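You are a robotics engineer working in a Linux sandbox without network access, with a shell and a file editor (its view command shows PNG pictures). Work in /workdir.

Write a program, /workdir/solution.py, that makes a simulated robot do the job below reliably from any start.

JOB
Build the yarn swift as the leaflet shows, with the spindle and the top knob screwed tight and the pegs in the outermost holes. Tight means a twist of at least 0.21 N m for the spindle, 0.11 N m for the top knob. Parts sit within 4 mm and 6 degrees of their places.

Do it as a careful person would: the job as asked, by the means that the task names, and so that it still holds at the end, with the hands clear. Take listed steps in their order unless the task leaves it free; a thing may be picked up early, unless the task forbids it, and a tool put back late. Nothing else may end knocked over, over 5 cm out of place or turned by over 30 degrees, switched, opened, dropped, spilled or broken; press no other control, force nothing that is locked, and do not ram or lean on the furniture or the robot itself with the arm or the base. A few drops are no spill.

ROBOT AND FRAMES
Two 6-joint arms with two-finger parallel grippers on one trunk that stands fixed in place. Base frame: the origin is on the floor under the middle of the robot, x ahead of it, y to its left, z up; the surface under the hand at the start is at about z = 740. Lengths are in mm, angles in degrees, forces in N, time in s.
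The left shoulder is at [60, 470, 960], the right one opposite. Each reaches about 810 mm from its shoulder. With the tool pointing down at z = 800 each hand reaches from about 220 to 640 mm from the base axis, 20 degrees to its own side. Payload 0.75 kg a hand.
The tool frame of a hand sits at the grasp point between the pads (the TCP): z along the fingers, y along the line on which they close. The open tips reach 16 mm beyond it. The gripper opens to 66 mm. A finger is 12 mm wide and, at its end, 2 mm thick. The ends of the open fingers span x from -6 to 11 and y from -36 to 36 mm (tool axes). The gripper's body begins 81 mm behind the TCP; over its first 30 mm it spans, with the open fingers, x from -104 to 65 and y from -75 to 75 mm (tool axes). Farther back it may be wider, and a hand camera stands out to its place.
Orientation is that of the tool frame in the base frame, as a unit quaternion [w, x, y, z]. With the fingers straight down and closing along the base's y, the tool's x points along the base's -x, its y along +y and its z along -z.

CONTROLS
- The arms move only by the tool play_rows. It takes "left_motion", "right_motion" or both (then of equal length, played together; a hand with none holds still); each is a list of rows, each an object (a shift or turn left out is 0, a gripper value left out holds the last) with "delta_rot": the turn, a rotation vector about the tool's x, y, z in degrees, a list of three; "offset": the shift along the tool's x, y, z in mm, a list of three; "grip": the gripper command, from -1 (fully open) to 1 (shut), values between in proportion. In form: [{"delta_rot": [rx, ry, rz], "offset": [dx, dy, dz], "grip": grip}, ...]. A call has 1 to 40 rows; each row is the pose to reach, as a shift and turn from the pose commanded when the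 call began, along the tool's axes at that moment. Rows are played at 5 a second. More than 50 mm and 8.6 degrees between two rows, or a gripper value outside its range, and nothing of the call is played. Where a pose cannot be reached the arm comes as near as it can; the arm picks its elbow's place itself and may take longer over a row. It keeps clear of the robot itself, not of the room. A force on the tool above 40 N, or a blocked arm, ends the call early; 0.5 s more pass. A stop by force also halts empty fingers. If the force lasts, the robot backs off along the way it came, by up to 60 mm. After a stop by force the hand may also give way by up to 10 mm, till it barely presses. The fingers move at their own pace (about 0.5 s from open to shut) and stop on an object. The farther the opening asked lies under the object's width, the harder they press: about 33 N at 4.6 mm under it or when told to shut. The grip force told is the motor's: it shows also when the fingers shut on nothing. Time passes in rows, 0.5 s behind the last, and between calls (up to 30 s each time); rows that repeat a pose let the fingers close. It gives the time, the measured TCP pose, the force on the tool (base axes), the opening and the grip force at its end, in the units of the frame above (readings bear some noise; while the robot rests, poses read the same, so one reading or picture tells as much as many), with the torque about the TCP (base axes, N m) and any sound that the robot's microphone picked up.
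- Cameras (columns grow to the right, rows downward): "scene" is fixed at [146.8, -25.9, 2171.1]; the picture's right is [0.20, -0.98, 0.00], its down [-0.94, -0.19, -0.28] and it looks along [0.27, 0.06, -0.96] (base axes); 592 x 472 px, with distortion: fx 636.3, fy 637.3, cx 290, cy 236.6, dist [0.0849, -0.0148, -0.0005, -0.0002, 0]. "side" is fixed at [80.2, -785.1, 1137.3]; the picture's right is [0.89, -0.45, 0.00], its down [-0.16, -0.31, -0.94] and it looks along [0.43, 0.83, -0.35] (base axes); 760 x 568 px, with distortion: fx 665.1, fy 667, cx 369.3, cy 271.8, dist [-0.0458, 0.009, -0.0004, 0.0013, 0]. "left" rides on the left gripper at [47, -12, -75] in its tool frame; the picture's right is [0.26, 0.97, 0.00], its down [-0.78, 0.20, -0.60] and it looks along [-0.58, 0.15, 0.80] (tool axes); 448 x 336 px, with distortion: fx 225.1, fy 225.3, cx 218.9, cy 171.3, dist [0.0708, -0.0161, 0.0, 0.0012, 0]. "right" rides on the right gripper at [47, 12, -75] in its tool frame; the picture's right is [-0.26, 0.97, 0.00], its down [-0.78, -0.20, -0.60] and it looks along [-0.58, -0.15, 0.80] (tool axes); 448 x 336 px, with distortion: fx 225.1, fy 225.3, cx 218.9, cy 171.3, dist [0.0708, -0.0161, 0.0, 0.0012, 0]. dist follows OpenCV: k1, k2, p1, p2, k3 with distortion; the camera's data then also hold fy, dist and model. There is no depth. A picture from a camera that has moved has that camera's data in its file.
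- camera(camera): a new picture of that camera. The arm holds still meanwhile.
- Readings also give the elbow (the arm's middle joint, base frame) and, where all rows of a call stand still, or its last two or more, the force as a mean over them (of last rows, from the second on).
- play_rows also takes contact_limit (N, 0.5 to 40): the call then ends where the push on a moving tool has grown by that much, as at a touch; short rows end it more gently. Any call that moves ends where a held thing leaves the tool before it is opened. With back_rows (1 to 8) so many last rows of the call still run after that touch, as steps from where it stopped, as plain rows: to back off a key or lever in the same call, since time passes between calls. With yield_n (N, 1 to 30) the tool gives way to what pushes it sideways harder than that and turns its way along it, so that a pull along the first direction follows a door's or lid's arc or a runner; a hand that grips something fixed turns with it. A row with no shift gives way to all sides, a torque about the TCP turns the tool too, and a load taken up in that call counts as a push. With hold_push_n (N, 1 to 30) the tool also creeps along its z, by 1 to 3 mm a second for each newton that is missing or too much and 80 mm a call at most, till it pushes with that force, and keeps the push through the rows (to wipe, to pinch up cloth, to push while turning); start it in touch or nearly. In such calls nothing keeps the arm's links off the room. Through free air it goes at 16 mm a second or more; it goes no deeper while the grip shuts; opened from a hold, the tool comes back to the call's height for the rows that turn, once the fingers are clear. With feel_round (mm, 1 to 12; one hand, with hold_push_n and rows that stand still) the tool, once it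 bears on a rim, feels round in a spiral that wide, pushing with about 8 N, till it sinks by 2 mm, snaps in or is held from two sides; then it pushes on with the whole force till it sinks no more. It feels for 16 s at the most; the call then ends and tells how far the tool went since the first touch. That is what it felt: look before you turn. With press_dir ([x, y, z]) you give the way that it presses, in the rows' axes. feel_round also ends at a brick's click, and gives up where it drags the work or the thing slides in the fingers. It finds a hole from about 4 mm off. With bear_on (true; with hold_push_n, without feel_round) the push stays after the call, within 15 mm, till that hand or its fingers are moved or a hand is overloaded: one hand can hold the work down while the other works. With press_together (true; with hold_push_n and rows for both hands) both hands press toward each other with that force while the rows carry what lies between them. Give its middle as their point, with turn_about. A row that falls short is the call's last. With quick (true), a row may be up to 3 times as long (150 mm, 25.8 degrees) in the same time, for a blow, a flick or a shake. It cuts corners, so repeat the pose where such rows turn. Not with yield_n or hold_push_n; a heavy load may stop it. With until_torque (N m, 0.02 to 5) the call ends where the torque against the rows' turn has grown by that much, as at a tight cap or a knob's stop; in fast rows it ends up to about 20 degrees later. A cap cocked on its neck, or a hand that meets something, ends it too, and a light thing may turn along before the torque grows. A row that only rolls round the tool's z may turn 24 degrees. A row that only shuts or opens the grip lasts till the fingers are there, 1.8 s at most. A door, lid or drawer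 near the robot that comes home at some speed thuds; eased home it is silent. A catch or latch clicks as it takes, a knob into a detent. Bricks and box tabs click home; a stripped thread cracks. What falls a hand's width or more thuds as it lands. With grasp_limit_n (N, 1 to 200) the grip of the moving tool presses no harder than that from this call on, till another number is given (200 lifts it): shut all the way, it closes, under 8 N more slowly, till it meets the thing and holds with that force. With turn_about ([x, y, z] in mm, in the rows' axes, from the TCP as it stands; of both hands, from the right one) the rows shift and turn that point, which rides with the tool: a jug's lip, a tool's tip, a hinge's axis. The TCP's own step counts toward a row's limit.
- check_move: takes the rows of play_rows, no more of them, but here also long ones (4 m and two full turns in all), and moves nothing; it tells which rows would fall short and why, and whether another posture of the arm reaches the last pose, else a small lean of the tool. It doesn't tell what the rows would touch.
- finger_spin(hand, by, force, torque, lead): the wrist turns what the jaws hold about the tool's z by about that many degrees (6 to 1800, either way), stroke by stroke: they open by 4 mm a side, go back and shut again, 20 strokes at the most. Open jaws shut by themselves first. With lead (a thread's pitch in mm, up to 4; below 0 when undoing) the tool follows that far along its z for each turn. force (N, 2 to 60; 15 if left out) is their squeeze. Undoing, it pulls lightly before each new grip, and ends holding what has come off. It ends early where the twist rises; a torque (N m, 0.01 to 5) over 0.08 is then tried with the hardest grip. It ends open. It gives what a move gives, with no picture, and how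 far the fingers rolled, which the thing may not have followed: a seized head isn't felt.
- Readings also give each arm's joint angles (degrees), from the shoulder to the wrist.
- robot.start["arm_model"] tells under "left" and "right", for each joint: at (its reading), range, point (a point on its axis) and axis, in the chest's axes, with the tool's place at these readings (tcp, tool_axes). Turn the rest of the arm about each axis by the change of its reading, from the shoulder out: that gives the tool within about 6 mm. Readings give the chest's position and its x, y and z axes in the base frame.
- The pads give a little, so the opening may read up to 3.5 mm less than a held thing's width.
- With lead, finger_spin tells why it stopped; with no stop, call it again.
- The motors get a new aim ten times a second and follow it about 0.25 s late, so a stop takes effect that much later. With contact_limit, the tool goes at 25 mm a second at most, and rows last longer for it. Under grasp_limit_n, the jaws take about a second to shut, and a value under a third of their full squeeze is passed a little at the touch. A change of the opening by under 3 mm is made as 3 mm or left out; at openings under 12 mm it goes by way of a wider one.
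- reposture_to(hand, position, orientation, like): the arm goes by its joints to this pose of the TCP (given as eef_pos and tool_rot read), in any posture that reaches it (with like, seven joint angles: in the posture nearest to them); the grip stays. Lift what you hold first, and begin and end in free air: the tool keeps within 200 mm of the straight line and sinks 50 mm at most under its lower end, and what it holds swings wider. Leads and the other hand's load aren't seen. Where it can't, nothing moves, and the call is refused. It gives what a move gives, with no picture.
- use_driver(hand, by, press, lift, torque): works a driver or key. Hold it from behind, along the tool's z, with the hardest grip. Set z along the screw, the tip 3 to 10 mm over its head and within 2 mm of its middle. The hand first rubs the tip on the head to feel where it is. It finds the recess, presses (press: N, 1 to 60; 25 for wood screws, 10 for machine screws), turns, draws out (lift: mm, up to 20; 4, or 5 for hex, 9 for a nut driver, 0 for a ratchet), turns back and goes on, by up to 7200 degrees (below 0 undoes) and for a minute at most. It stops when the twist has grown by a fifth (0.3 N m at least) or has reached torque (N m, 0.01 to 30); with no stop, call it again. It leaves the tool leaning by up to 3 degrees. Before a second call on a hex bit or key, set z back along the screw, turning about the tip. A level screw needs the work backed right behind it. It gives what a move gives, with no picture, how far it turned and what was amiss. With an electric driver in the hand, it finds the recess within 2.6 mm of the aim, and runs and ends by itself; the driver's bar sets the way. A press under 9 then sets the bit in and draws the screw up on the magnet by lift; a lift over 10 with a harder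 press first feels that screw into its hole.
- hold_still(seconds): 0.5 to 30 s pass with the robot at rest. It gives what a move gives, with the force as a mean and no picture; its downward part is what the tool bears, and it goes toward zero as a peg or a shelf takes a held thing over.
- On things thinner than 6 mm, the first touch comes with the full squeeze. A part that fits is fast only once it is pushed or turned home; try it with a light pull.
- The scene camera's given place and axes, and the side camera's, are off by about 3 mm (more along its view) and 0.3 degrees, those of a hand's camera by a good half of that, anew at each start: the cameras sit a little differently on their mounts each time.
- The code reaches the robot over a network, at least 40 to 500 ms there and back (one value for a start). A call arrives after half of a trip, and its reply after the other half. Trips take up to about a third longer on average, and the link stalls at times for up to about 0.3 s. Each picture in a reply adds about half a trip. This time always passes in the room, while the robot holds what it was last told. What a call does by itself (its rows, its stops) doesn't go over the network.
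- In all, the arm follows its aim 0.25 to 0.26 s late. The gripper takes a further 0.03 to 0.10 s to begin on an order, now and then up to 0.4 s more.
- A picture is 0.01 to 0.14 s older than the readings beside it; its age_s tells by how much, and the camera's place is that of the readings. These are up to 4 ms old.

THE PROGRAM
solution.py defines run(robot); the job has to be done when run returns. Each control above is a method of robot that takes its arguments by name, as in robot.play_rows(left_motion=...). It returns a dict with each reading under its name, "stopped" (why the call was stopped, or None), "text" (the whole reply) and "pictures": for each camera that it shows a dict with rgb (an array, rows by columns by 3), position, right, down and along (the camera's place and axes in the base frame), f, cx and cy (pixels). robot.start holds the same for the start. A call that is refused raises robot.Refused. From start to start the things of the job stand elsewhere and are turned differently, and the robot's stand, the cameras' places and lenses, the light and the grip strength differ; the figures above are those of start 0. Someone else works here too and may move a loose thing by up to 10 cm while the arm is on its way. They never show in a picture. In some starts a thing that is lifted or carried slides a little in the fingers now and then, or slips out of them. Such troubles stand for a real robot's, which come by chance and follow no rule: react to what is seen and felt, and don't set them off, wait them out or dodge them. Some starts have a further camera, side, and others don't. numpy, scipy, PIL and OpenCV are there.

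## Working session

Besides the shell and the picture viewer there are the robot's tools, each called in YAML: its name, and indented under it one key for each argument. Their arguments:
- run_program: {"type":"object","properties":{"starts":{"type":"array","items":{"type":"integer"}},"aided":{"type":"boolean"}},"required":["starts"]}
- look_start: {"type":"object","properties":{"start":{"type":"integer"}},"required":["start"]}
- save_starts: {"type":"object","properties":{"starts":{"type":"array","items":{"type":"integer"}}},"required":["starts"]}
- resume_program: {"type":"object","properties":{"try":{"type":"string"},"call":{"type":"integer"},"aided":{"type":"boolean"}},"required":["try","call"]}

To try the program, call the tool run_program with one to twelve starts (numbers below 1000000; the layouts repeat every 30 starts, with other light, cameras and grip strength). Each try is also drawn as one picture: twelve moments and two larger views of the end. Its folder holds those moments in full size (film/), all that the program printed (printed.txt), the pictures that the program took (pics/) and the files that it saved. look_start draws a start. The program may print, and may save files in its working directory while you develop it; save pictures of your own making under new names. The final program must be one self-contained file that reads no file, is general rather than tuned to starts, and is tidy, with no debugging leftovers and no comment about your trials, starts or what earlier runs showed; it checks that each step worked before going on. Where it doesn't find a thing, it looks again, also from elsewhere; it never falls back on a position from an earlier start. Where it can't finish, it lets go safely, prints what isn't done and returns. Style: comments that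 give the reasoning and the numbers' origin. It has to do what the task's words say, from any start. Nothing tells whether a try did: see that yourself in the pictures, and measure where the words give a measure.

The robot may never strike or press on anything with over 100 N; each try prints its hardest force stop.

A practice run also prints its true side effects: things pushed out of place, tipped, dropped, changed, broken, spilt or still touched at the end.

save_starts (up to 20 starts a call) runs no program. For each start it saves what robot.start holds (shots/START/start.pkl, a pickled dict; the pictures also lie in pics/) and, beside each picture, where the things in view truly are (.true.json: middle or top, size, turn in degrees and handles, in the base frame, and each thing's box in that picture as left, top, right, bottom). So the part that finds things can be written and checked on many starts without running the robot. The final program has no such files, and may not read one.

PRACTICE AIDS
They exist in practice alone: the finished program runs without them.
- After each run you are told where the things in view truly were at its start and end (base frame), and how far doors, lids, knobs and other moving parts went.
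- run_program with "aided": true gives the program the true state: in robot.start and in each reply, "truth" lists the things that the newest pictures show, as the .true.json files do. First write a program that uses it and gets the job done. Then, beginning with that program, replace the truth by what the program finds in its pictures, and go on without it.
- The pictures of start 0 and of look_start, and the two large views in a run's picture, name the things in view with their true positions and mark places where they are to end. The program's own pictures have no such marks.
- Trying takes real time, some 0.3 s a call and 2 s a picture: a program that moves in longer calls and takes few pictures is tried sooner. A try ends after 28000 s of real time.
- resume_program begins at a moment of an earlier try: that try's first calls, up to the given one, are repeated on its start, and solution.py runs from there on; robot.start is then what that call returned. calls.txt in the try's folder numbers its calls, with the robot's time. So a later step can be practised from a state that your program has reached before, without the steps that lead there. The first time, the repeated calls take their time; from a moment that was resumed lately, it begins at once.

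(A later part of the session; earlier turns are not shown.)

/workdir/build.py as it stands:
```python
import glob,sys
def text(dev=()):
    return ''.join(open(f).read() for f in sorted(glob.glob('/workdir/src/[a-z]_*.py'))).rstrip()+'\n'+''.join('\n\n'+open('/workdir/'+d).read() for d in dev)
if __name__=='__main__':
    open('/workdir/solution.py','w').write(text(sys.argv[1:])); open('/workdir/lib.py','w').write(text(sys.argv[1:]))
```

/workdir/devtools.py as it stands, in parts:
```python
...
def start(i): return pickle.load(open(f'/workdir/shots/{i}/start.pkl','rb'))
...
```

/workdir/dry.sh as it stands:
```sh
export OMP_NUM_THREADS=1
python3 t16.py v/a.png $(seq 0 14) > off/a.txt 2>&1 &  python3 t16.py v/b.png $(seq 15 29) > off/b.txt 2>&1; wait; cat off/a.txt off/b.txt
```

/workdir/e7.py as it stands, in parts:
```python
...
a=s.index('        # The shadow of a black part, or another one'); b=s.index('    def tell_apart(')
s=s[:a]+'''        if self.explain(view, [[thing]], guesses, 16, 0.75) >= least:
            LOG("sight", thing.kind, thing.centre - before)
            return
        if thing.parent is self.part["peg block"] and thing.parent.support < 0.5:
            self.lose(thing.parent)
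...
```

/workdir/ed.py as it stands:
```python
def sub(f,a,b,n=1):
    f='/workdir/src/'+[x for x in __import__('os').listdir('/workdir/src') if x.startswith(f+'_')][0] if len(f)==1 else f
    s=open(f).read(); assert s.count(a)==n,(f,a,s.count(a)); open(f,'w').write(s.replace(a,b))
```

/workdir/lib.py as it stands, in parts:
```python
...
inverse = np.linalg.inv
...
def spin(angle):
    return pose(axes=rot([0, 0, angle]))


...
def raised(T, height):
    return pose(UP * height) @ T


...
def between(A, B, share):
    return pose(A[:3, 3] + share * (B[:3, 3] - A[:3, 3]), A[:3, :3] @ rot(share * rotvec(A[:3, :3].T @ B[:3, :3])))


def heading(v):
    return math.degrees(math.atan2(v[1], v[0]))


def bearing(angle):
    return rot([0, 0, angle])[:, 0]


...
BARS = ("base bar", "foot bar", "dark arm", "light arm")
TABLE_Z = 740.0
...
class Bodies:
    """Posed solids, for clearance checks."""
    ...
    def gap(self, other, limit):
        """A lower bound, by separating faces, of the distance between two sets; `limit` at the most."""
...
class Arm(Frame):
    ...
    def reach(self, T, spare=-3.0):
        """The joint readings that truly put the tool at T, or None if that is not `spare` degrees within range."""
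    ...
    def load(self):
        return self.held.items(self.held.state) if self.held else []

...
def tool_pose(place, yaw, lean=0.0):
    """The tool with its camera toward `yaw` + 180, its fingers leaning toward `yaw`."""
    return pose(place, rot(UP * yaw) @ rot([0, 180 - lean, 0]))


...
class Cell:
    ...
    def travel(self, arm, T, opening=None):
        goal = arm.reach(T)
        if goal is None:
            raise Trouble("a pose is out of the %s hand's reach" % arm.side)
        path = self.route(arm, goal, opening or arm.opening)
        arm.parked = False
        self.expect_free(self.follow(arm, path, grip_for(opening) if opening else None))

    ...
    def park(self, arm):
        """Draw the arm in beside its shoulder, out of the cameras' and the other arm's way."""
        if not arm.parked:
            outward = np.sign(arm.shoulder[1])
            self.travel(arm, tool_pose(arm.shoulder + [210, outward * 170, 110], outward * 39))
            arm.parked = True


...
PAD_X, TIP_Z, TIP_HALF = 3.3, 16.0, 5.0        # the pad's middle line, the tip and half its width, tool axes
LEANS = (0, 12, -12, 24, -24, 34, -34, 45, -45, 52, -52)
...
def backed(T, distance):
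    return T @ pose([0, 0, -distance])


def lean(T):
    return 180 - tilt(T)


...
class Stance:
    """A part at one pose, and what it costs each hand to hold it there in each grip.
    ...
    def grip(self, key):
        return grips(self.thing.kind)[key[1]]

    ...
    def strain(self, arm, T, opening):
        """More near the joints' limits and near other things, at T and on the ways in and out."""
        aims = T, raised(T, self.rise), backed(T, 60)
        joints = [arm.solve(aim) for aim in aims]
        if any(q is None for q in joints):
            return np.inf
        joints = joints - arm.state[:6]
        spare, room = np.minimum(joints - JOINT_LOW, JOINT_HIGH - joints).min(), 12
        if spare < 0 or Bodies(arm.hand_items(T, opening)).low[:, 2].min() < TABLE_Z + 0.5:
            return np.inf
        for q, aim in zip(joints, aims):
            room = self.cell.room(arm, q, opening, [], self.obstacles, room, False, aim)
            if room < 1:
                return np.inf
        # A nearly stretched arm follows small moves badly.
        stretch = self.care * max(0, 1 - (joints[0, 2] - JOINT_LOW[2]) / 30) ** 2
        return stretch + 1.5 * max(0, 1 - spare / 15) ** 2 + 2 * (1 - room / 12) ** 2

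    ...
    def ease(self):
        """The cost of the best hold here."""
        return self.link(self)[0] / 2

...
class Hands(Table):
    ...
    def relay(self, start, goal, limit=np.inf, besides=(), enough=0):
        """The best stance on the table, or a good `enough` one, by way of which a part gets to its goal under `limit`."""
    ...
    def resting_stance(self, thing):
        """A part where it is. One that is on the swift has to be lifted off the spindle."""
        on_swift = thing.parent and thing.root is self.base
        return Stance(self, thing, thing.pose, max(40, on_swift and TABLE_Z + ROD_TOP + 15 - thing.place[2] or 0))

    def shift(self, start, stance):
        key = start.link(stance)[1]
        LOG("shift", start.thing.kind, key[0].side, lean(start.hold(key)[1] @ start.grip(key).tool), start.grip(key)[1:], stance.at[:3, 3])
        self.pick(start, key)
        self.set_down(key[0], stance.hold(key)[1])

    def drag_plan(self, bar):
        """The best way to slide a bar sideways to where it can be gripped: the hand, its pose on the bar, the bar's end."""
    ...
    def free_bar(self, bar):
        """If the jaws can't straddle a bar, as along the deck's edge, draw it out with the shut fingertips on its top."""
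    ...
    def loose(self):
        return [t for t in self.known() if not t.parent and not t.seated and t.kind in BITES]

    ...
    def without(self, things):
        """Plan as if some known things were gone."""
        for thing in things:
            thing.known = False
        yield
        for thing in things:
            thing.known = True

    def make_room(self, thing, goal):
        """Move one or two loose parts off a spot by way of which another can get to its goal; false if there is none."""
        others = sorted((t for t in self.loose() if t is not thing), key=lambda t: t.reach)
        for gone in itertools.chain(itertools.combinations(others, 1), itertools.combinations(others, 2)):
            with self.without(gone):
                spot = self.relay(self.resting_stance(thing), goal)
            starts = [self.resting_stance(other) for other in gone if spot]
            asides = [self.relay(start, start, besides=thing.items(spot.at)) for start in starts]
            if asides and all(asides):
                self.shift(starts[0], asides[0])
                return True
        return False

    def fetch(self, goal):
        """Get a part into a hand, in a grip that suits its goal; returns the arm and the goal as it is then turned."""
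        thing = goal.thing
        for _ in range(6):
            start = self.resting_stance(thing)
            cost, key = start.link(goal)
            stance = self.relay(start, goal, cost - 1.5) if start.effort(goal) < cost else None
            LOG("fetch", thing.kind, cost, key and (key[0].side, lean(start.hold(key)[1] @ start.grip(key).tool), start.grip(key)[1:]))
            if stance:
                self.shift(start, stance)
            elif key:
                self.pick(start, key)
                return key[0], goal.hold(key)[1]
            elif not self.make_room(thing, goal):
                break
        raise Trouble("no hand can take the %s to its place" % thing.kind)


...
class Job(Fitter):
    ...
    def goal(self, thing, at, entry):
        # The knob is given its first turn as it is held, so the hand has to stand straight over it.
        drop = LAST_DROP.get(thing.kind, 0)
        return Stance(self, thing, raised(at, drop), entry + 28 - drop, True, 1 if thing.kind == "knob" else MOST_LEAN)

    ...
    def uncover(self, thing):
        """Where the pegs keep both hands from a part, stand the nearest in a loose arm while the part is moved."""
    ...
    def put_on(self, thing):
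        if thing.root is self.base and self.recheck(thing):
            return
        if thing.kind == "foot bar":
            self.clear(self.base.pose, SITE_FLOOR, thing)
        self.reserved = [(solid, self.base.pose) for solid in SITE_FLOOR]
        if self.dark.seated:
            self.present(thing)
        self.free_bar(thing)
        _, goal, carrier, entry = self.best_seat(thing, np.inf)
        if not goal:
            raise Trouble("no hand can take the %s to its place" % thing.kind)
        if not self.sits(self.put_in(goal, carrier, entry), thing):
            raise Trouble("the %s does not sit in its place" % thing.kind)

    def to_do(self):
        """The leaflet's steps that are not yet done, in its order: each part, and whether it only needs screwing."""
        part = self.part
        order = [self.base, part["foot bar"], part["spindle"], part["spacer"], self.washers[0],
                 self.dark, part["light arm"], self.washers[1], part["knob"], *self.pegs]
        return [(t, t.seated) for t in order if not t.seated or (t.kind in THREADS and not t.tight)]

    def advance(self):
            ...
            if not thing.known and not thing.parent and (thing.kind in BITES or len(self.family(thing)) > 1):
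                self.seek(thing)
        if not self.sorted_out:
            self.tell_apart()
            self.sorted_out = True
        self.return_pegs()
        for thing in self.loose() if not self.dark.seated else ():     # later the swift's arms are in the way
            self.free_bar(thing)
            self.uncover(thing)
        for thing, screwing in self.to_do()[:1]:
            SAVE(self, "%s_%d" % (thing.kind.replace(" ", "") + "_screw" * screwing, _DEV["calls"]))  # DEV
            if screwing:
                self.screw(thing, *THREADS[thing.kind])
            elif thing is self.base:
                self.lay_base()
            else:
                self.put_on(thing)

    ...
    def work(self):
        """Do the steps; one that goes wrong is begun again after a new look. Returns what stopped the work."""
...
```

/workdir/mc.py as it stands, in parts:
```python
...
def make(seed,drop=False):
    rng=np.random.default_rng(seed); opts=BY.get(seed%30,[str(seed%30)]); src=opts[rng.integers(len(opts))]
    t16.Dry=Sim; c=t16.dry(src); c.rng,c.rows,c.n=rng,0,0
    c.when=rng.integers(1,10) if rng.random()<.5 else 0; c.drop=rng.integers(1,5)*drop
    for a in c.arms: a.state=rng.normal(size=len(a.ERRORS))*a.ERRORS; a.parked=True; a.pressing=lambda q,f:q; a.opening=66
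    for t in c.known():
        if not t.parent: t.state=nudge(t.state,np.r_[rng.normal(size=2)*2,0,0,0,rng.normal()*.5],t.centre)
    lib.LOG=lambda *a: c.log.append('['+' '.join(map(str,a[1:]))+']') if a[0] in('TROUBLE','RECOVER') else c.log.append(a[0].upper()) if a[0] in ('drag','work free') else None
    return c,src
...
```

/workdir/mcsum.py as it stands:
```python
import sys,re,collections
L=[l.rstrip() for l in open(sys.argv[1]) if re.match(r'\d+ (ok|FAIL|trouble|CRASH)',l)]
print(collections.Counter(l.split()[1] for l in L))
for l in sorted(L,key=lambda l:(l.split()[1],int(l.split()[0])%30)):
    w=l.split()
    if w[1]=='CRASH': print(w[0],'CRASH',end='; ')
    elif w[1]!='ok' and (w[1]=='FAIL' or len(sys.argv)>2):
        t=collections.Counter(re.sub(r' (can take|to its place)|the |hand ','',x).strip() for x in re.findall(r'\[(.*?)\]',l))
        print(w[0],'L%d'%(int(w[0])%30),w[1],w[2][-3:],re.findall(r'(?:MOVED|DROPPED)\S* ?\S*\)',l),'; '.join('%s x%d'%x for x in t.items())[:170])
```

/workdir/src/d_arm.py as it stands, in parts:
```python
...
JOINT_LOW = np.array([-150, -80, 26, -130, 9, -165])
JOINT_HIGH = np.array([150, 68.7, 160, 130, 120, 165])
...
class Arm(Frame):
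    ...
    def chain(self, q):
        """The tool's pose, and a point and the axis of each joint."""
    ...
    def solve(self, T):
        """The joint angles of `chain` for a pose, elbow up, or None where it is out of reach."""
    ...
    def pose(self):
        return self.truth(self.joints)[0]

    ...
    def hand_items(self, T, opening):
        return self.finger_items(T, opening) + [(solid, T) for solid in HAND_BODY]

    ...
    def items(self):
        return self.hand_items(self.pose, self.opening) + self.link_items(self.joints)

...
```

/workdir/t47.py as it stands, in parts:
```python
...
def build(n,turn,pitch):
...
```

```bash
cd /workdir; export OMP_NUM_THREADS=1 OPENBLAS_NUM_THREADS=1; sed -n 1,192p src/d_arm.py; cat > t49.py <<'E'
import sys
import mc,lib
from lib import *
seed=int(sys.argv[1])
c,src=mc.make(seed)
r=c.work()
t=c.to_do()[0][0]
print([a.state.round(1) for a in c.arms])
if t.kind in BARS:
    bar=t
    here, top = Stance(c, bar, bar.pose), bar.solids[2].corners[:, 2].max()
    for distance in (20, -20, 30, -30, 45, -45):
        there = Stance(c, bar, bar.pose @ pose([0, distance, 0]))
        way = (between(bar.pose, there.at, share) for share in (0.5, 1, 1.1))
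        room = min(Bodies(bar.items(T)).gap(here.obstacles, 20) for T in way)
        print(distance,there.at[:2,3],room,there.ease())
        if distance==30:
          for arm, yaw, pitch in itertools.product(c.arms, (90, -90), LEANS[:7]):
            tool = tool_pose([0, 0, top], yaw, pitch) @ pose([-PAD_X - TIP_HALF * np.sign(pitch), 0, -TIP_Z])
            T=bar.pose@tool
            qs=[arm.solve(x) for x in (T,raised(T,40),backed(T,60))]
            print('  ',arm.side,yaw,pitch,[round(here.strain(arm, X @ tool, 0),1) for X in (bar.pose, there.at)],[None if q is None else round(c.room(arm,q,0,[],here.obstacles,20,False),1) for q in qs])
else:
    st=c.resting_stance(t)
    for key in st.bounds:
        arm,g=key[0],st.grip(key)
        if arm is c.left:
          for X in st.copies:
            T=X@g.tool
            qs=[arm.solve(x) for x in (T,raised(T,40),backed(T,60))]
            if qs[0] is not None: print(round(lean(T)),round(heading(T[:,2])),[None if q is None else (q-arm.state[:6]).round() for q in qs[:2]], Bodies(arm.hand_items(T, g.opening)).low[:, 2].min()-TABLE_Z)
    print(JOINT_LOW,JOINT_HIGH)
E
python3 t49.py 62 & python3 t49.py 50 > /tmp/o50; wait; head -30 /tmp/o50
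```

```text
# ---------------------------------------------------------------- arms

class Trouble(Exception):
    """A step did not come out as planned."""


JOINTS = [0, 1, 3, 4, 5, 6]           # of the seven readings; the third is a dummy
# Narrower than the joints' ranges: room for the lag, and away from the stretched elbow and straight wrist.
JOINT_LOW = np.array([-150, -80, 26, -130, 9, -165])
JOINT_HIGH = np.array([150, 68.7, 160, 130, 120, 165])
STIFFNESS = np.array([5, 5, 5, 1, 1, 0.18])       # N m a degree, from force readings against the lag
FULL_OPENING = 66.0
ROW_MM, ROW_DEGREES = 42, 7.6          # a little under the limits between two rows


def read_pose(reply, side):
    w, x, y, z = reply[side + "_tool_rot"]
    return pose(reply[side + "_eef_pos"], Rotation.from_quat([x, y, z, w]).as_matrix())


class Arm(Frame):
    """An arm as its readings and commands have it, and, as a frame, where its tool truly is.

    The two differ by errors that the filter learns from the hand camera: six joint zeros (the tool is
    said to be 2 to 6 degrees off), the shoulder's place and tilt, two link lengths and three joints' sag.
    """
    ERRORS = [1.5, 0.7, 0.7, 3.5, 2.0, 3.5] + [3.0] * 3 + [0.15] * 2 + [1.0] * 2 + [0.1, 0.2, 0.4]

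    def __init__(self, belief, start, side):
        super().__init__(belief, None, np.zeros(len(self.ERRORS)), self.ERRORS)
        model = start["arm_model"][side]
        points = np.array(model["point"]) + start["chest position"]
        self.side, self.shoulder, self.sense = side, points[1], round(model["axis"][0][2])
        upper = points[3] - points[1]
        self.lengths = norm(upper), norm(points[5] - points[3]), norm(np.subtract(model["tcp"], model["point"][5]))
        self.crank = math.degrees(math.atan2(upper @ np.cross(model["axis"][1], UP), upper[2])) - model["at"][1]
        self.read(start)
        self.command = read_pose(start, side)
        # A joint comes to rest short of its command by an offset (sag) and, against its way, by a dead
        # band (friction). These first values, from small steps to and fro, are refined after each move.
        self.lag = np.array([[0, -0.3, 0.1, -0.1, -0.2, 0], [0.28, 0.68, 0.42, 0.17, 0.15, 0.3]]).T
        self.lag_cov = np.tile(np.diag([0.5 ** 2, 0.06 ** 2]), (6, 1, 1))
        # The tool trembles a little about the modelled pose; each picture has its own share of that.
        self.tool = Frame(belief, self, np.eye(4), np.zeros(6))
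        self.mount = inverse(self.command) @ camera_pose(start["pictures"][side])
        self.camera = Frame(belief, self.tool, self.mount, [1.7] * 3 + [0.25] * 3)
        self.held = self.grip = self.origin = None
        self.parked, self.pictures = False, 1

    def read(self, reply):
        self.joints = np.array(reply[self.side + "_joint angles"])[JOINTS]
        self.opening = reply[self.side + "_grip_width"]

    def chain(self, q):
        """The tool's pose, and a point and the axis of each joint."""
        turn = rot(UP * self.sense * q[0])
        upper, fore = turn @ rot([0, q[1] + self.crank, 0]), turn @ rot([0, q[1] + q[2], 0])
        roll = fore @ rot(UP * self.sense * q[3])
        axes = roll @ rot([0, q[4], 0]) @ rot(UP * self.sense * q[5])
        elbow = self.shoulder + upper[:, 2] * self.lengths[0]
        wrist = elbow + fore[:, 2] * self.lengths[1]
        return (pose(wrist + axes[:, 2] * self.lengths[2], axes),
                np.array([self.shoulder, self.shoulder, elbow, wrist, wrist, wrist]),
                np.array([UP * self.sense, turn[:, 1], turn[:, 1], fore[:, 2] * self.sense, roll[:, 1],
                          axes[:, 2] * self.sense]))

    def solve(self, T):
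        """The joint angles of `chain` for a pose, elbow up, or None where it is out of reach."""
        upper, fore, hand = self.lengths
        wrist = T[:3, 3] - hand * T[:3, 2] - self.shoulder
        span = norm(wrist)
        if not 50 < span < upper + fore:
            return None
        slope = math.degrees(math.acos(wrist[2] / span))
        first, second = (math.degrees(math.acos((a * a + span * span - b * b) / (2 * a * span)))
                         for a, b in ((upper, fore), (fore, upper)))
        M = (rot(UP * heading(wrist)) @ rot([0, slope + second, 0])).T @ T[:3, :3]
        return np.array([self.sense * heading(wrist), slope - first - self.crank, first + second + self.crank,
                         self.sense * heading(M[:, 2]), tilt(M), self.sense * heading([-M[2, 0], M[2, 1]])])

    def truth(self, q):
        """The tool's true pose at joint readings q, and the twist that each of the arm's errors gives it."""
        T, points, axes = self.chain(q + self.state[:6])
        hinges = turns(axes, points)
        # Sag goes with the moment (N m) of about 10 N at the hand, which is most of the load.
        moments = (np.cross(T[:3, 3] - 100 * T[:3, 2] - points, -UP / 100) * axes).sum(1)
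        basis = np.hstack([hinges, shifts(np.eye(3)), turns(np.eye(3)[:2], self.shoulder),
                           shifts(unit(np.diff(points[1:4], axis=0))), (hinges * moments)[:, [1, 2, 4]]])
        return nudge(T, basis[:, 6:] @ self.state[6:], np.zeros(3)), basis

    @property
    def pose(self):
        return self.truth(self.joints)[0]

    def twists(self):
        result = np.zeros((6, len(self.belief.cov)))
        result[:, self.slot] = self.truth(self.joints)[1]
        return result

    def correct(self, step):
        self.state = self.state + step

    def reach(self, T, spare=-3.0):
        """The joint readings that truly put the tool at T, or None if that is not `spare` degrees within range."""
        aim = T
        for _ in range(2):
            q = self.solve(aim)
            if q is None:
                return None
            aim = aim @ inverse(self.truth(q - self.state[:6])[0]) @ T
        q = self.solve(aim)
        if q is None:
            return None
        q = q - self.state[:6]
        return q if ((q > JOINT_LOW + spare) & (q < JOINT_HIGH - spare)).all() else None

    def pressing(self, q, force):
        """Joint readings past q by as much as makes the soft joints press straight down with a force."""
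        T, points, axes = self.chain(q)
        return q + (np.cross(T[:3, 3] - points, -UP * force / 1000) * axes).sum(1) / STIFFNESS

    def lifted(self, q, height):
        """Joint readings like q with the tool as near to `height` as reach allows, and never lower."""
        T = self.chain(q)[0]
        if height < T[2, 3] + 0.5:
            return q
        wrist = T[:3, 3] - self.lengths[2] * T[:3, 2] - self.shoulder
        goal = wrist + UP * (height - T[2, 3])
        longest = max(norm(wrist), sum(self.lengths[:2]) - 25)
        goal[:2] *= min(1, math.sqrt(longest ** 2 - goal[2] ** 2) / norm(goal[:2]))
        return np.clip(self.solve(pose(goal - wrist) @ T), JOINT_LOW, JOINT_HIGH)

    def rows(self, a, b, pace):
        """Joint readings from a to b at a share of the rows' limits, easing in and out."""
        poses = [self.chain(a + (b - a) * share)[0] for share in np.linspace(0, 1, 9)]
        mm, degrees = 8 * np.max([apart(A, B) for A, B in zip(poses, poses[1:])], 0)
        count = math.ceil(max(mm / ROW_MM, degrees / ROW_DEGREES) / pace)
        speed = np.minimum(np.minimum(np.arange(count + 2), np.arange(count + 2)[::-1]) + 1, 3)
        return [a + (b - a) * share for share in np.cumsum(speed) / speed.sum()]

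    def arch(self, goal, height, pace):
        """Joint readings straight up to a height, across and straight down to a goal."""
        def plumb(q, a, b):
            return [] if a is b else [self.lifted(q, self.chain(row)[0][2, 3]) for row in self.rows(a, b, pace)]

        start, end = self.lifted(self.joints, height), self.lifted(goal, height)
        return plumb(self.joints, self.joints, start) + self.rows(start, end, pace) + plumb(goal, end, goal)

    def load(self):
        return self.held.items(self.held.state) if self.held else []

    def finger_items(self, T, opening):
        return [(solid, T @ pose([0, side * opening / 2, 0])) for side in FINGERS for solid in FINGERS[side]]

    def hand_items(self, T, opening):
        return self.finger_items(T, opening) + [(solid, T) for solid in HAND_BODY]

    def link_items(self, q):
        _, points, axes = self.chain(q)
        return [(ARM_LINK, pose(a, np.c_[np.cross(axes[1], unit(b - a)), axes[1], unit(b - a)]))
                for a, b in zip(points[1:3], points[2:4])]

    def items(self):
        return self.hand_items(self.pose, self.opening) + self.link_items(self.joints)

    def commands(self, path):
        """Commanded poses for a path of joint readings, with the lag added, and each joint's last way."""
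        way, last, poses = np.zeros(6), self.joints, []
        for q in path:
            way, last = np.where(np.abs(q - last) > 0.03, np.sign(q - last), way), q
            poses.append(self.chain(q + self.lag[:, 0] + self.lag[:, 1] * way)[0])
        return poses, way

    def learn_lag(self, way, travel):
        """Refine each joint's lag from a free move; its offset drifts as the posture changes."""
        commanded = self.solve(self.command)
        if commanded is None or np.abs(commanded - self.joints).max() > 6:
            return self.resync()
        self.lag_cov[:, 0, 0] += 0.05 ** 2 + (0.008 * travel) ** 2
        for i in np.nonzero(way)[0]:
            row = np.array([1, way[i]])
            gain = self.lag_cov[i] @ row / (row @ self.lag_cov[i] @ row + 0.15 ** 2)
            self.lag[i] += gain * (commanded[i] - self.joints[i] - row @ self.lag[i])
            self.lag_cov[i] -= np.outer(gain, row @ self.lag_cov[i])
        self.lag[:, 1] = np.clip(self.lag[:, 1], 0.05, 1.5)

    def resync(self):
        """After a stop, the commanded pose is the measured one."""
        self.command = self.chain(self.joints)[0]
        self.lag_cov[:, 0, 0] += 0.5 ** 2


[array([-0.7, -0.3, -0.6, -1. , -0.5, -7.2, -3.6, -0.6, -3.2, -0.1,  0.2, -1. , -0.1,  0. , -0.1, -0.1]), array([ 0.7, -0.6,  2.2,  1.1,  1.4,  1.6, -4.6,  1.7, -1.4,  0.1,  0.1,  0.5, -0.8, -0.1, -0.1,  0.1])]
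20 [231.27 187.29] 3.6690619176896178 1.318643856032927
-20 [191.28 186.4 ] 20 inf
30 [241.27 187.51] -7.330938082310354 0.11312817078851972
   left 90 0 [np.float64(1.4), np.float64(0.1)] [np.float64(3.9), np.float64(15.0), np.float64(15.2)]
   left 90 12 [inf, inf] [np.float64(-6.5), np.float64(7.3), np.float64(-5.2)]
   left 90 -12 [np.float64(0.2), np.float64(0.2)] [np.float64(8.0), 20, 20]
   left 90 24 [inf, inf] [np.float64(-23.6), np.float64(-4.7), np.float64(-22.2)]
   left 90 -24 [inf, inf] [np.float64(-20.2), 20, 20]
   left 90 34 [inf, inf] [np.float64(-40.0), np.float64(-13.5), np.float64(-27.9)]
   left 90 -34 [inf, inf] [np.float64(-45.8), np.float64(-5.5), np.float64(4.5)]
   left -90 0 [inf, 0.0] [np.float64(-0.4), np.float64(8.6), np.float64(8.8)]
   left -90 12 [0.0, np.float64(1.4)] [np.float64(11.0), np.float64(16.8), 20]
   left -90 -12 [inf, np.float64(0.6)] [np.float64(-15.8), np.float64(1.0), np.float64(-11.5)]
   left -90 24 [np.float64(1.2), inf] [np.float64(-3.3), np.float64(19.6), 20]
   left -90 -24 [inf, inf] [np.float64(-33.8), np.float64(-10.6), np.float64(-22.1)]
   left -90 34 [inf, inf] [np.float64(-17.8), np.float64(2.6), np.float64(12.5)]
   left -90 -34 [inf, inf] [np.float64(-49.0), np.float64(-18.8), np.float64(-27.9)]
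   right 90 0 [inf, inf] [None, None, None]
   right 90 12 [inf, inf] [None, None, None]
   right 90 -12 [inf, inf] [None, None, None]
   right 90 24 [inf, inf] [None, None, None]
   right 90 -24 [inf, inf] [None, None, None]
   right 90 34 [inf, inf] [None, None, None]
   right 90 -34 [inf, inf] [None, None, None]
   right -90 0 [inf, inf] [None, None, None]
   right -90 12 [inf, inf] [None, None, None]
   right -90 -12 [inf, inf] [None, None, None]
   right -90 24 [inf, inf] [None, None, None]
   right -90 -24 [inf, inf] [None, None, None]
   right -90 34 [inf, inf] [None, None, None]
   right -90 -34 [inf, inf] [None, None, None]
-30 [181.28 186.18] 20 inf
45 [256.26 187.84] -8.0 0.5259595492968556
-45 [166.29 185.85] 20 inf
[array([ 1. , -1. ,  1.2, -0.7,  1.1,  2.7,  0.7,  0.5, -4. , -0. , -0.1,  0. , -2.7, -0.2, -0.1,  0.1]), array([-0.3, -0.8, -0.4, -1.5, -6.1, -2.8, -2.3, -2. ,  1. , -0.2,  0.1,  0.3,  0.4,  0. ,  0.2,  0.8])]
56 -41 [array([ -9.,  85.,  18.,  57.,  48., 100.]), array([ -9.,  77.,  27.,  57.,  47., 100.])] -23.536095904481613
56 -26 [array([-5., 71., 46., 70., 26., 92.]), array([-5., 66., 49., 65., 27., 97.])] -23.536095904481613
56 -11 [array([-1., 67., 55., 78.,  8., 94.]), array([ -1.,  62.,  57.,  63.,   9., 109.])] -23.536095904481613
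56 4 [array([   4.,   67.,   55.,  -77.,    6., -100.]), array([   4.,   62.,   58.,  -58.,    7., -119.])] -23.536095904481613
56 19 [array([  8.,  71.,  48., -70.,  23., -98.]), array([   8.,   65.,   51.,  -65.,   24., -103.])] -23.536095904481613
56 34 [array([  12.,   81.,   25.,  -58.,   44., -103.]), array([  12.,   75.,   31.,  -57.,   44., -104.])] -23.536095904481613
52 -26 [array([ -5.,  72.,  43.,  56.,  27., 106.]), array([ -5.,  66.,  46.,  53.,  29., 110.])] -13.35338370944794
52 -11 [array([ -1.,  68.,  52.,  45.,  11., 127.]), array([ -1.,  62.,  54.,  37.,  13., 135.])] -13.35338370944794
52 4 [array([   4.,   67.,   52.,  -38.,   10., -139.]), array([   4.,   62.,   55.,  -30.,   12., -147.])] -13.35338370944794
52 19 [array([   8.,   71.,   45.,  -55.,   25., -112.]), array([   8.,   66.,   47.,  -51.,   27., -117.])] -13.35338370944794
52 34 [array([  11.,   83.,   19.,  -49.,   47., -112.]), array([  11.,   76.,   26.,  -49.,   47., -112.])] -13.35338370944794
45 -26 [array([ -4.,  74.,  34.,  37.,  35., 125.]), array([ -4.,  69.,  37.,  35.,  37., 128.])] 2.212132034355932
45 -11 [array([ -1.,  69.,  44.,  20.,  22., 152.]), array([ -1.,  64.,  46.,  18.,  25., 154.])] 2.212132034355932
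45 4 [array([   3.,   69.,   45.,  -15.,   21., -162.]), array([   3.,   64.,   47.,  -13.,   24., -164.])] 2.212132034355932
45 19 [array([   7.,   73.,   36.,  -34.,   33., -133.]), array([   7.,   68.,   39.,  -32.,   35., -135.])] 2.212132034355932
38 -11 [array([ -0.,  74.,  31.,  11.,  37., 161.]), array([ -0.,  69.,  33.,  10.,  40., 162.])] 2.184698442597778
38 4 [array([   3.,   74.,   32.,   -8.,   36., -170.]), array([   3.,   69.,   33.,   -7.,   39., -170.])] 2.184698442597778
38 19 [array([   6.,   81.,   16.,  -20.,   48., -148.]), array([   6.,   75.,   21.,  -20.,   50., -148.])] 2.184698442597778
38 -11 [array([ -0.,  76.,  25.,  10.,  40., -18.]), array([ -0.,  71.,  27.,  10.,  43., -17.])] 2.0
38 4 [array([ 3., 76., 26., -7., 39.,  9.]), array([ 3., 71., 28., -7., 42.,  9.])] 2.0
45 -26 [array([ -4.,  75.,  31.,  35.,  37., -52.]), array([ -4.,  70.,  34.,  33.,  39., -50.])] 2.0
45 -11 [array([ -1.,  70.,  42.,  19.,  24., -26.]), array([ -1.,  65.,  43.,  17.,  27., -24.])] 2.0
45 4 [array([  3.,  70.,  42., -14.,  23.,  16.]), array([  3.,  65.,  44., -12.,  26.,  15.])] 2.0
45 19 [array([  7.,  74.,  33., -33.,  35.,  45.]), array([  7.,  69.,  35., -31.,  37.,  43.])] 2.0
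52 -26 [array([ -5.,  72.,  41.,  54.,  28., -72.]), array([ -5.,  67.,  44.,  50.,  30., -68.])] 2.0
52 -11 [array([ -1.,  68.,  50.,  41.,  12., -48.]), array([ -1.,  63.,  52.,  34.,  15., -42.])] 2.0
52 4 [array([  3.,  68.,  51., -34.,  11.,  36.]), array([  3.,  62.,  53., -27.,  13.,  30.])] 2.0
52 19 [array([  8.,  71.,  43., -52.,  26.,  65.]), array([  8.,  66.,  45., -49.,  28.,  61.])] 2.0
56 -26 [array([ -5.,  72.,  45.,  67.,  26., -85.]), array([ -5.,  66.,  48.,  63.,  27., -80.])] 2.0
```

```bash
cd /workdir; export OMP_NUM_THREADS=1 OPENBLAS_NUM_THREADS=1; cat > t49.py <<'E'
import sys,pickle,glob
import mc,lib
from lib import *
s=pickle.load(open(glob.glob('shots/*/start.pkl')[0],'rb')); print(s['arm_model']['left']['range'])
for seed in (50,80,110,140,170,200,230,260,290,320):
  c,src=mc.make(seed)
  t=c.part['spacer']
  st=c.resting_stance(t)
  print(seed,src,t.place,c.left.state[:9].round(1),st.ease())
  if st.ease()==np.inf:
    for key in st.bounds:
        arm,g=key[0],st.grip(key)
        if arm is c.left:
          for X in st.copies:
            T=X@g.tool
            qs=[arm.solve(x) for x in (T,raised(T,40),backed(T,60))]
            if all(q is not None for q in qs) and Bodies(arm.hand_items(T, g.opening)).low[:, 2].min()>TABLE_Z:
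              J=qs-arm.state[:6]; sp=np.minimum(J-JOINT_LOW,JOINT_HIGH-J)
              if sp.min()>-3: print('  ',round(lean(T)),round(heading(T[:,2])),sp.min().round(1),np.unravel_index(sp.argmin(),sp.shape),J.round().tolist(),[round(c.room(arm,q,g.opening,[],st.obstacles,12,False,a),1) for q,a in zip(J,(T,raised(T,40),backed(T,60)))])
E
python3 t49.py
```

```text
[[-175.0, 175.0], [-104.0, 70.0], [0.0, 0.0], [2.0, 178.0], [-175.0, 175.0], [-105.0, 126.0], [-175.0, 175.0]]
50 runs/036_start110 [782.13 437.57 740.  ] [ 1.  -1.   1.2 -0.7  1.1  2.7  0.7  0.5 -4. ] inf
   45 -11 -0.5 (np.int64(0), np.int64(1)) [[-1.0, 69.0, 44.0, 20.0, 22.0, 152.0], [-1.0, 64.0, 46.0, 18.0, 25.0, 154.0], [-1.0, 54.0, 66.0, 30.0, 16.0, 141.0]] [12, 12, 12]
   45 4 -0.3 (np.int64(0), np.int64(1)) [[3.0, 69.0, 45.0, -15.0, 21.0, -162.0], [3.0, 64.0, 47.0, -13.0, 24.0, -164.0], [4.0, 54.0, 67.0, -23.0, 15.0, -153.0]] [np.float64(11.6), 12, 12]
   45 -11 -1.3 (np.int64(0), np.int64(1)) [[-1.0, 70.0, 42.0, 19.0, 24.0, -26.0], [-1.0, 65.0, 43.0, 17.0, 27.0, -24.0], [-1.0, 55.0, 65.0, 27.0, 17.0, -36.0]] [12, 12, 12]
   45 4 -1.1 (np.int64(0), np.int64(1)) [[3.0, 70.0, 42.0, -14.0, 23.0, 16.0], [3.0, 65.0, 44.0, -12.0, 26.0, 15.0], [4.0, 54.0, 65.0, -21.0, 16.0, 25.0]] [np.float64(10.3), 12, 12]
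   52 -11 -0.5 (np.int64(2), np.int64(4)) [[-1.0, 68.0, 50.0, 41.0, 12.0, -48.0], [-1.0, 63.0, 52.0, 34.0, 15.0, -42.0], [-2.0, 54.0, 72.0, 75.0, 9.0, -84.0]] [12, 12, 12]
   52 4 -2.5 (np.int64(2), np.int64(4)) [[3.0, 68.0, 51.0, -34.0, 11.0, 36.0], [3.0, 62.0, 53.0, -27.0, 13.0, 30.0], [4.0, 53.0, 73.0, -73.0, 7.0, 77.0]] [12, 12, 12]
   52 19 -2.6 (np.int64(0), np.int64(1)) [[8.0, 71.0, 43.0, -52.0, 26.0, 65.0], [8.0, 66.0, 45.0, -49.0, 28.0, 61.0], [10.0, 57.0, 66.0, -68.0, 24.0, 84.0]] [np.float64(-1.5), np.float64(5.3), 12]
   56 -26 -2.8 (np.int64(0), np.int64(1)) [[-5.0, 72.0, 45.0, 67.0, 26.0, -85.0], [-5.0, 66.0, 48.0, 63.0, 27.0, -80.0], [-8.0, 58.0, 67.0, 83.0, 26.0, -104.0]] [12, 12, 12]
   56 -11 -0.4 (np.int64(0), np.int64(4)) [[-1.0, 67.0, 54.0, 71.0, 9.0, -79.0], [-1.0, 62.0, 56.0, 57.0, 10.0, -65.0], [-2.0, 54.0, 75.0, 116.0, 10.0, -126.0]] [12, 12, 12]
   56 4 -2.4 (np.int64(0), np.int64(4)) [[4.0, 67.0, 54.0, -68.0, 7.0, 70.0], [4.0, 62.0, 56.0, -51.0, 8.0, 53.0], [4.0, 54.0, 76.0, -123.0, 8.0, 127.0]] [12, 12, 12]
   56 19 -2.1 (np.int64(0), np.int64(1)) [[8.0, 71.0, 46.0, -67.0, 24.0, 79.0], [8.0, 65.0, 49.0, -62.0, 25.0, 74.0], [10.0, 57.0, 69.0, -85.0, 24.0, 100.0]] [np.float64(-1.7), np.float64(3.0), 12]
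80 runs/036_start110 [784.18 437.23 740.  ] [-0.9 -0.8 -0.8  8.9  0.3  0.4  2.6  0.9 -2.8] 4.45201969382652
110 runs/036_start110 [780.21 435.77 740.  ] [ 1.9 -0.  -0.9 -0.   1.   4.2  5.6 -4.1 -1.7] 3.0573866268872485
140 runs/036_start110 [780.88 438.35 740.  ] [-1.8  1.7 -1.2  1.5 -1.7 -4.9 -2.5 -8.4  3.6] 2.751748967497788
170 runs/036_start110 [780.21 438.81 740.  ] [-1.1  2.   1.1  0.6  1.9  1.5  0.9 -5.1  1.3] 2.793507120397001
200 runs/036_start110 [781.56 436.04 740.  ] [-0.8  0.2  0.7  1.3 -0.6 -5.2 -2.3 -1.9  3.5] 3.1203307269120444
230 runs/036_start110 [780.88 438.69 740.  ] [-0.8  0.8 -0.3 -2.8 -4.5  1.4 -1.6 -1.   7.3] 3.0109512645874874
260 runs/036_start110 [783.25 437.2  740.  ] [ 0.8  1.9 -0.3  2.4 -0.1 -1.3  4.  -0.7 -6.1] 2.9155116641833336
290 runs/036_start110 [785.26 436.14 740.  ] [-2.8 -0.1  0.6  1.  -0.   2.  -3.  -0.6  0.6] 4.406181684343132
320 runs/036_start110 [784.39 434.86 740.  ] [ 2.1 -0.1  0.6 -1.1 -1.1 -0.6 -1.8  0.7  0.2] 4.327773011329855
```

```bash
cd /workdir; export OMP_NUM_THREADS=1 OPENBLAS_NUM_THREADS=1; cp -r src src_ctx10; cat ed.py; cat > /tmp/e.py <<'E'
from ed import sub
sub('g','''        if spare < 0 or Bodies(arm.hand_items(T, opening))''','''        if spare < -0.8 or Bodies(arm.hand_items(T, opening))''')
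sub('g','''        return stretch + 1.5 * max(0, 1 - spare / 15) ** 2 + 2 * (1 - room / 12) ** 2''','''        return stretch + 1.5 * max(0, 1 - spare / 15) ** 2 + 3 * (spare < 0) + 2 * (1 - room / 12) ** 2''')
sub('e','''            self.travel(arm, tool_pose(arm.shoulder + [210, outward * 170, 110], outward * 39))
''','''            aim = tool_pose(arm.shoulder + [210, outward * 170, 110], outward * 39)
            # A held bar is turned so that it does not point at the shoulder.
            self.travel(arm, aim @ spin(90 if arm.held and arm.held.kind in BARS else 0))
''')
E
PYTHONPATH=. python3 /tmp/e.py; python3 build.py dev_log.py; sed -i "s/if a\[0\] in('TROUBLE','RECOVER')/if a[0] in('TROUBLE','RECOVER','RETRY')/" mc.py; python3 mc.py 103,50, 0 why | cut -c1-900; grep -n "def review" -A45 src/f_survey.py
```

```text
def sub(f,a,b,n=1):
    f='/workdir/src/'+[x for x in __import__('os').listdir('/workdir/src') if x.startswith(f+'_')][0] if len(f)==1 else f
    s=open(f).read(); assert s.count(a)==n,(f,a,s.count(a)); open(f,'w').write(s.replace(a,b))
50 ok _start110 23s 2080 washer:l0 >(305,170) spacer:l45 >(590,455) base:l24 >(490,215) foot:l0 spindle:l46* spacer:l0 washer:l11 dark:r0 >(305,-25) dark:l0 swing15 light:l0 washer:r23 >(350,65) washer:l0 knob:l0 peg:l12 peg:l24* swing-45 peg:r23* swing-90 peg:r23*
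103 FAIL 2_start13 32s 2665 >(465,-280) dark:r33 [a pose is out of the right hand's reach] [dark a pose is out of the right hand's reach ] <put_on>put_in>place>insert>hover>travel>
276:    def review(self):
277-        """Check everything against a picture from above, and find again what has been moved or dropped."""
278-        view = self.overview()
279-        saved, built = self.belief.save(), self.part["foot bar"].seated
280-        places = {thing: thing.centre for thing in self.known() if not thing.parent}
281-        for thing in places:
282-            thing.doubt([3, 3, 0, 0, 0, 1])
283-        self.belief.fit(view, self.known(), self.screens(view), (5, 3, 3))
284-        SHOW(view, self.known(), self.screens(view))
285-        LOG("review", [(t.kind, round(t.seen), round(t.expected)) for t in self.known() if t.support < 0.6])
286-        doubtful = [t for t in self.known() if t.expected > 4 and (t.support < 0.5 or t.blank)]
287-        nudged = {t: t.state for t, place in places.items() if norm(t.centre - place) > 3 and t not in doubtful}
288-        LOG("nudged", [(t.kind, t.centre - places[t]) for t in nudged], "blank", [t.kind for t in doubtful if t.blank])
289-        self.belief.restore(saved)             # the same picture again and again would only feign certainty
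290-        for thing, state in nudged.items():
291-            thing.state = state
292-            thing.doubt([2, 2, 0, 0, 0, 1])
293-        for thing in doubtful:
294-            if not thing.parent and not (thing is self.base and built):
295-                self.lose(thing)
296-        if built and set(doubtful) & set(self.upper_cross()):
297-            self.find_swift(view)
298-        for thing in self.things:
299-            if not thing.known and not thing.parent:
300-                self.refind(view, thing)
301-        self.find_clutter(view)
302-        return view
303-
304-    def hole_shows(self, view, peg):
305-        """Whether a picture has a peg's hole nearly as dark as the empty ones beside it, rather than like the wood."""
306-        xs = np.sign(peg.seat[0, 3]) * np.array([*PEG_HOLES, 90, 131.5])
307-        points = [[(x + dx, dy, 18) for dx, dy in ((0, 0), (2, 0), (-2, 0), (0, 2), (0, -2))] for x in xs]
308-        grey = sample(view.grey, view.project(apply(peg.parent.pose, points))).mean(1)
309-        return grey[2] < 0.7 * grey[:2].min() + 0.3 * grey[3:].min()
310-
311-    def seek(self, thing):
312-        """Look from elsewhere for a thing that the scene camera does not show."""
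313-        sides = (self.view(name) for name in self.cameras if name != "scene")
314-        for view in itertools.chain(sides, *map(self.outlooks, self.arms)):
315-            self.belief.fit(view, self.shown(view), self.screens(view), (7, 5, 3, 3))
316-            if self.refind(view, thing):
317-                return
318-        raise Trouble("the %s is nowhere to be seen" % thing.kind)
319-
320-
```

```bash
cd /workdir; export OMP_NUM_THREADS=1 OPENBLAS_NUM_THREADS=1; cat > t50.py <<'E'
import sys
import mc,lib
from lib import *
seed=int(sys.argv[1])
c,src=mc.make(seed)
old=c.travel
def travel(arm,T,opening=None):
    if arm.reach(T) is None:
        q=arm.solve(T); print('OUT',arm.side,T[:3,3].round(),lean(T),heading(T[:,2]),heading(T[:,0]),None if q is None else (q-arm.state[:6]).round(), 'held',arm.held and arm.held.state.round(1),arm.grip and inverse(arm.grip.tool).round(1))
        raise SystemExit
    return old(arm,T,opening)
c.travel=travel
of=c.fetch
def fetch(goal):
    a,T=of(goal); 
    if goal.thing is c.dark:
        tool=T@a.grip.tool; print('planned',tool[:3,3].round(),lean(tool),heading(tool[:,2]),[(a.solve(raised(tool,z))-a.state[:6]).round() for z in (0,goal.rise)],goal.rise)
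    return a,T
c.fetch=fetch
r=c.work()
E
python3 t50.py 103
```

```text
planned [450.  68. 830.] 33.99999999999997 99.99999999999999 [array([ 47.,  64.,  35.,  30.,  60., 116.]), array([ 47.,  62.,  27.,  28.,  69., 121.])] 65
OUT right [450.  68. 895.] 33.99999129541726 99.99999999999997 99.99999999999999 [ 47.  62.  27.  28.  69. 121.] held [[-0.8 -0.   0.6  0.2]
 [-0.   1.   0.   0. ]
 [-0.6  0.  -0.8 19.7]
 [ 0.   0.   0.   1. ]] [[-0.8 -0.   0.6  0.2]
 [ 0.   1.   0.   0. ]
 [-0.6 -0.  -0.8 19.7]
 [ 0.   0.   0.   1. ]]
```

```bash
cd /workdir; export OMP_NUM_THREADS=1 OPENBLAS_NUM_THREADS=1; cat > /tmp/e.py <<'E'
from ed import sub
sub('g','''        if spare < -0.8 or Bodies(arm.hand_items(T, opening)).low[:, 2].min() < TABLE_Z + 0.5:
            return np.inf
''','''        if spare < -3 or Bodies(arm.hand_items(T, opening)).low[:, 2].min() < TABLE_Z + 0.5:
            return np.inf
        if spare < 8 and any(arm.reach(aim, -0.8) is None for aim in aims):     # here the arm's small errors count
            return np.inf
''')
sub('h','''    def make_room(self, thing, goal):
        """Move one or two loose parts off a spot by way of which another can get to its goal; false if there is none."""
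        others = sorted((t for t in self.loose() if t is not thing), key=lambda t: t.reach)
        for gone in itertools.chain(itertools.combinations(others, 1), itertools.combinations(others, 2)):
            with self.without(gone):
                spot = self.relay(self.resting_stance(thing), goal)
            starts = [self.resting_stance(other) for other in gone if spot]
            asides = [self.relay(start, start, besides=thing.items(spot.at)) for start in starts]
            if asides and all(asides):
                self.shift(starts[0], asides[0])
                return True
        return False
''','''    def make_room(self, thing, plan):
        """Move aside the first of one or two loose parts without which a plan for another works; false if none helps.

        The plan returns the solids whose place has to stay free, if it works.
        """
        others = sorted((t for t in self.loose() if t is not thing), key=lambda t: t.reach)
        for gone in itertools.chain(itertools.combinations(others, 1), itertools.combinations(others, 2)):
            with self.without(gone):
                needed = plan()
            starts = [self.resting_stance(other) for other in gone if needed]
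            asides = [self.relay(start, start, besides=needed) for start in starts]
            if asides and all(asides):
                self.shift(starts[0], asides[0])
                return True
        return False

    def unblock(self, thing):
        """Where no hand can get at a loose part, move its neighbours away, and draw a bar out."""
        def elbow_room():
            if self.resting_stance(thing).ease() < np.inf or (thing.kind in BARS and self.drag_plan(thing)):
                return [item for way in range(0, 360, 45) for item in thing.items(pose(50 * bearing(way)) @ thing.pose)]

        for _ in range(2):
            if thing.parent or elbow_room() or not self.make_room(thing, elbow_room):
                break
        self.free_bar(thing)
''')
sub('h','''        thing = goal.thing
        for _ in range(6):
''','''        def spot():
            stance = self.relay(self.resting_stance(thing), goal)
            return stance and thing.items(stance.at)

        thing = goal.thing
        for _ in range(6):
''')
sub('h','self.make_room(thing, goal)','self.make_room(thing, spot)')
sub('j','''        self.free_bar(thing)
        _, goal''','''        self.unblock(thing)
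        _, goal''')
sub('j','''            self.free_bar(thing)
            self.uncover(thing)
''','''            self.uncover(thing)
            self.unblock(thing)
''')
E
PYTHONPATH=. python3 /tmp/e.py; python3 build.py dev_log.py;  python3 mc.py 103,50,62,302, 0 | cut -c1-600
```

```text
50 ok _start110 27s 2097 washer:l0 >(305,170) spacer:l52 >(530,455) base:l24 >(490,215) foot:l0 spindle:l46* spacer:l0 washer:l11 dark:r0 >(305,-25) dark:l0 swing15 light:l0 washer:r23 >(350,65) washer:l0 knob:l0 peg:l12 peg:l24* swing-45 peg:r23* swing-90 peg:r23*
103 ok 2_start13 34s 2062 base:l11 >(450,80) foot:l0 MOVED dark(244,-259) spindle:l43* spacer:l0 washer:r11 >(315,-70) washer:l12 dark:r0 >(465,-280) dark:r33 light:l0 swing15 washer:r0 >(315,-70) washer:l12 knob:l23 >(570,245) knob:l0 peg:r11 peg:r12 swing-105 peg:r0 swing-90 peg:r0
62 ok 3_start32 40s 2275 washer:l0 >(350,5) DRAG washer:l0 >(320,65) base:r0 >(335,-55) base:l11 >(425,150) spacer:l0 >(530,245) foot:l0 spindle:l46* spacer:l11 washer:l12 dark:r0 >(305,-100) dark:l11 light:l0 swing-30 washer:l11 knob:r12 >(335,35) knob:l0 peg:r19 swing-105 peg:r12 swing-90 peg:r11
302 ok 4_start62 38s 2434 washer:l0 >(335,95) DRAG washer:l0 >(335,20) base:r11 >(425,20) base:l11 >(430,160) spacer:l0 >(530,260) foot:l0 spindle:l46* spacer:l11 washer:l0 dark:r0 >(305,-145) dark:l23 swing60 light:l0 swing15 washer:l0 knob:r12 >(305,-10) knob:l0 peg:r12 swing45 peg:r12 swing90 peg:r12 swing90 peg:r12
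```

```bash
cd /workdir; export OMP_NUM_THREADS=1 OPENBLAS_NUM_THREADS=1; cat > /tmp/e.py <<'E'
from ed import sub
sub('j','''            self.uncover(thing)
            self.unblock(thing)
''','''            self.unblock(thing)
            self.uncover(thing)
''')
E
PYTHONPATH=. python3 /tmp/e.py; python3 build.py dev_log.py; bash dry.sh 2>&1 | tail -5 | cut -c1-300; mkdir -p mcsnap; cp lib.py mc.py t16.py mcsnap/; sed -i 's/Pool(2)/Pool(int(os.environ.get("NP",2)))/' mc.py; (NP=1 nohup nice -n 15 python3 mc.py 30 240 > mc/c11a.txt 2>&1 &)
```

```text
25 30s spacer:l0>(395,230) base:l0>(420,90) foot:l0 spindle:l37 spacer:l0 washer:l12 dark:r16*>(275,-100) dark:l12 swing-30 light:l16*>(245,110) light:l0 washer:l24 knob:l0 peg:r12 peg:r12 swing-105 peg:r0 swing-90 peg:r0 
26 26s knob:l12>(570,395) base:l12>(450,105) foot:l0 spindle:l52! spacer:l12 washer:r34 dark:r34 light:l0 washer:r0>(300,-40) washer:l0 knob:l0 peg:r0 swing45 peg:r0 swing90 peg:r0 swing90 peg:r0 
27 34s spacer:l0>(565,300) base:l0>(470,195) spindle:l12>(591,450) foot:l0 spindle:l52! spacer:l0 washer:l24 dark:l24 swing-30 light:l0 washer:r24>(385,30) washer:l0 swing-30 knob:l0 swing-30 peg:r19 swing75 peg:r19 swing90 peg:r19 swing90 peg:r19 
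28 29s spindle:l0>(438,304) spacer:l0>(375,335) base:r19*>(465,5) base:l12>(480,180) foot:l12 spindle:l52! spacer:l0 washer:l12 dark:r0>(345,-25) dark:l0 swing45 light:l0 washer:l12 swing-15 knob:l0 peg:r19 swing-45 peg:r19 swing-90 peg:r19 swing-90 peg:r19 
29 31s washer:l12>(295,20) spacer:l0>(445,275) base:l19*>(455,120) foot:l0 spindle:l37 spacer:l0 washer:l0 dark:r0>(310,-70) dark:l12 swing-15 light:l0 washer:r0>(295,-70) washer:l12 swing15 knob:r24>(310,80) knob:l0 peg:r0 swing-75 peg:r0 swing-90 peg:r0 swing-90 peg:r0 
```

```bash
cd /workdir; ls runs | tail -4; wc -l mc/c11a.txt; pgrep -af mc.py; python3 mcsum.py mc/c11a.txt all; diff <(python3 -c "import build;print(build.text(['dev_log.py']),end='')") solution.py && echo same
```

```text
038_start130
038_start131
039_start125
039_start130
40 mc/c11a.txt
Counter({'ok': 40})
same
```

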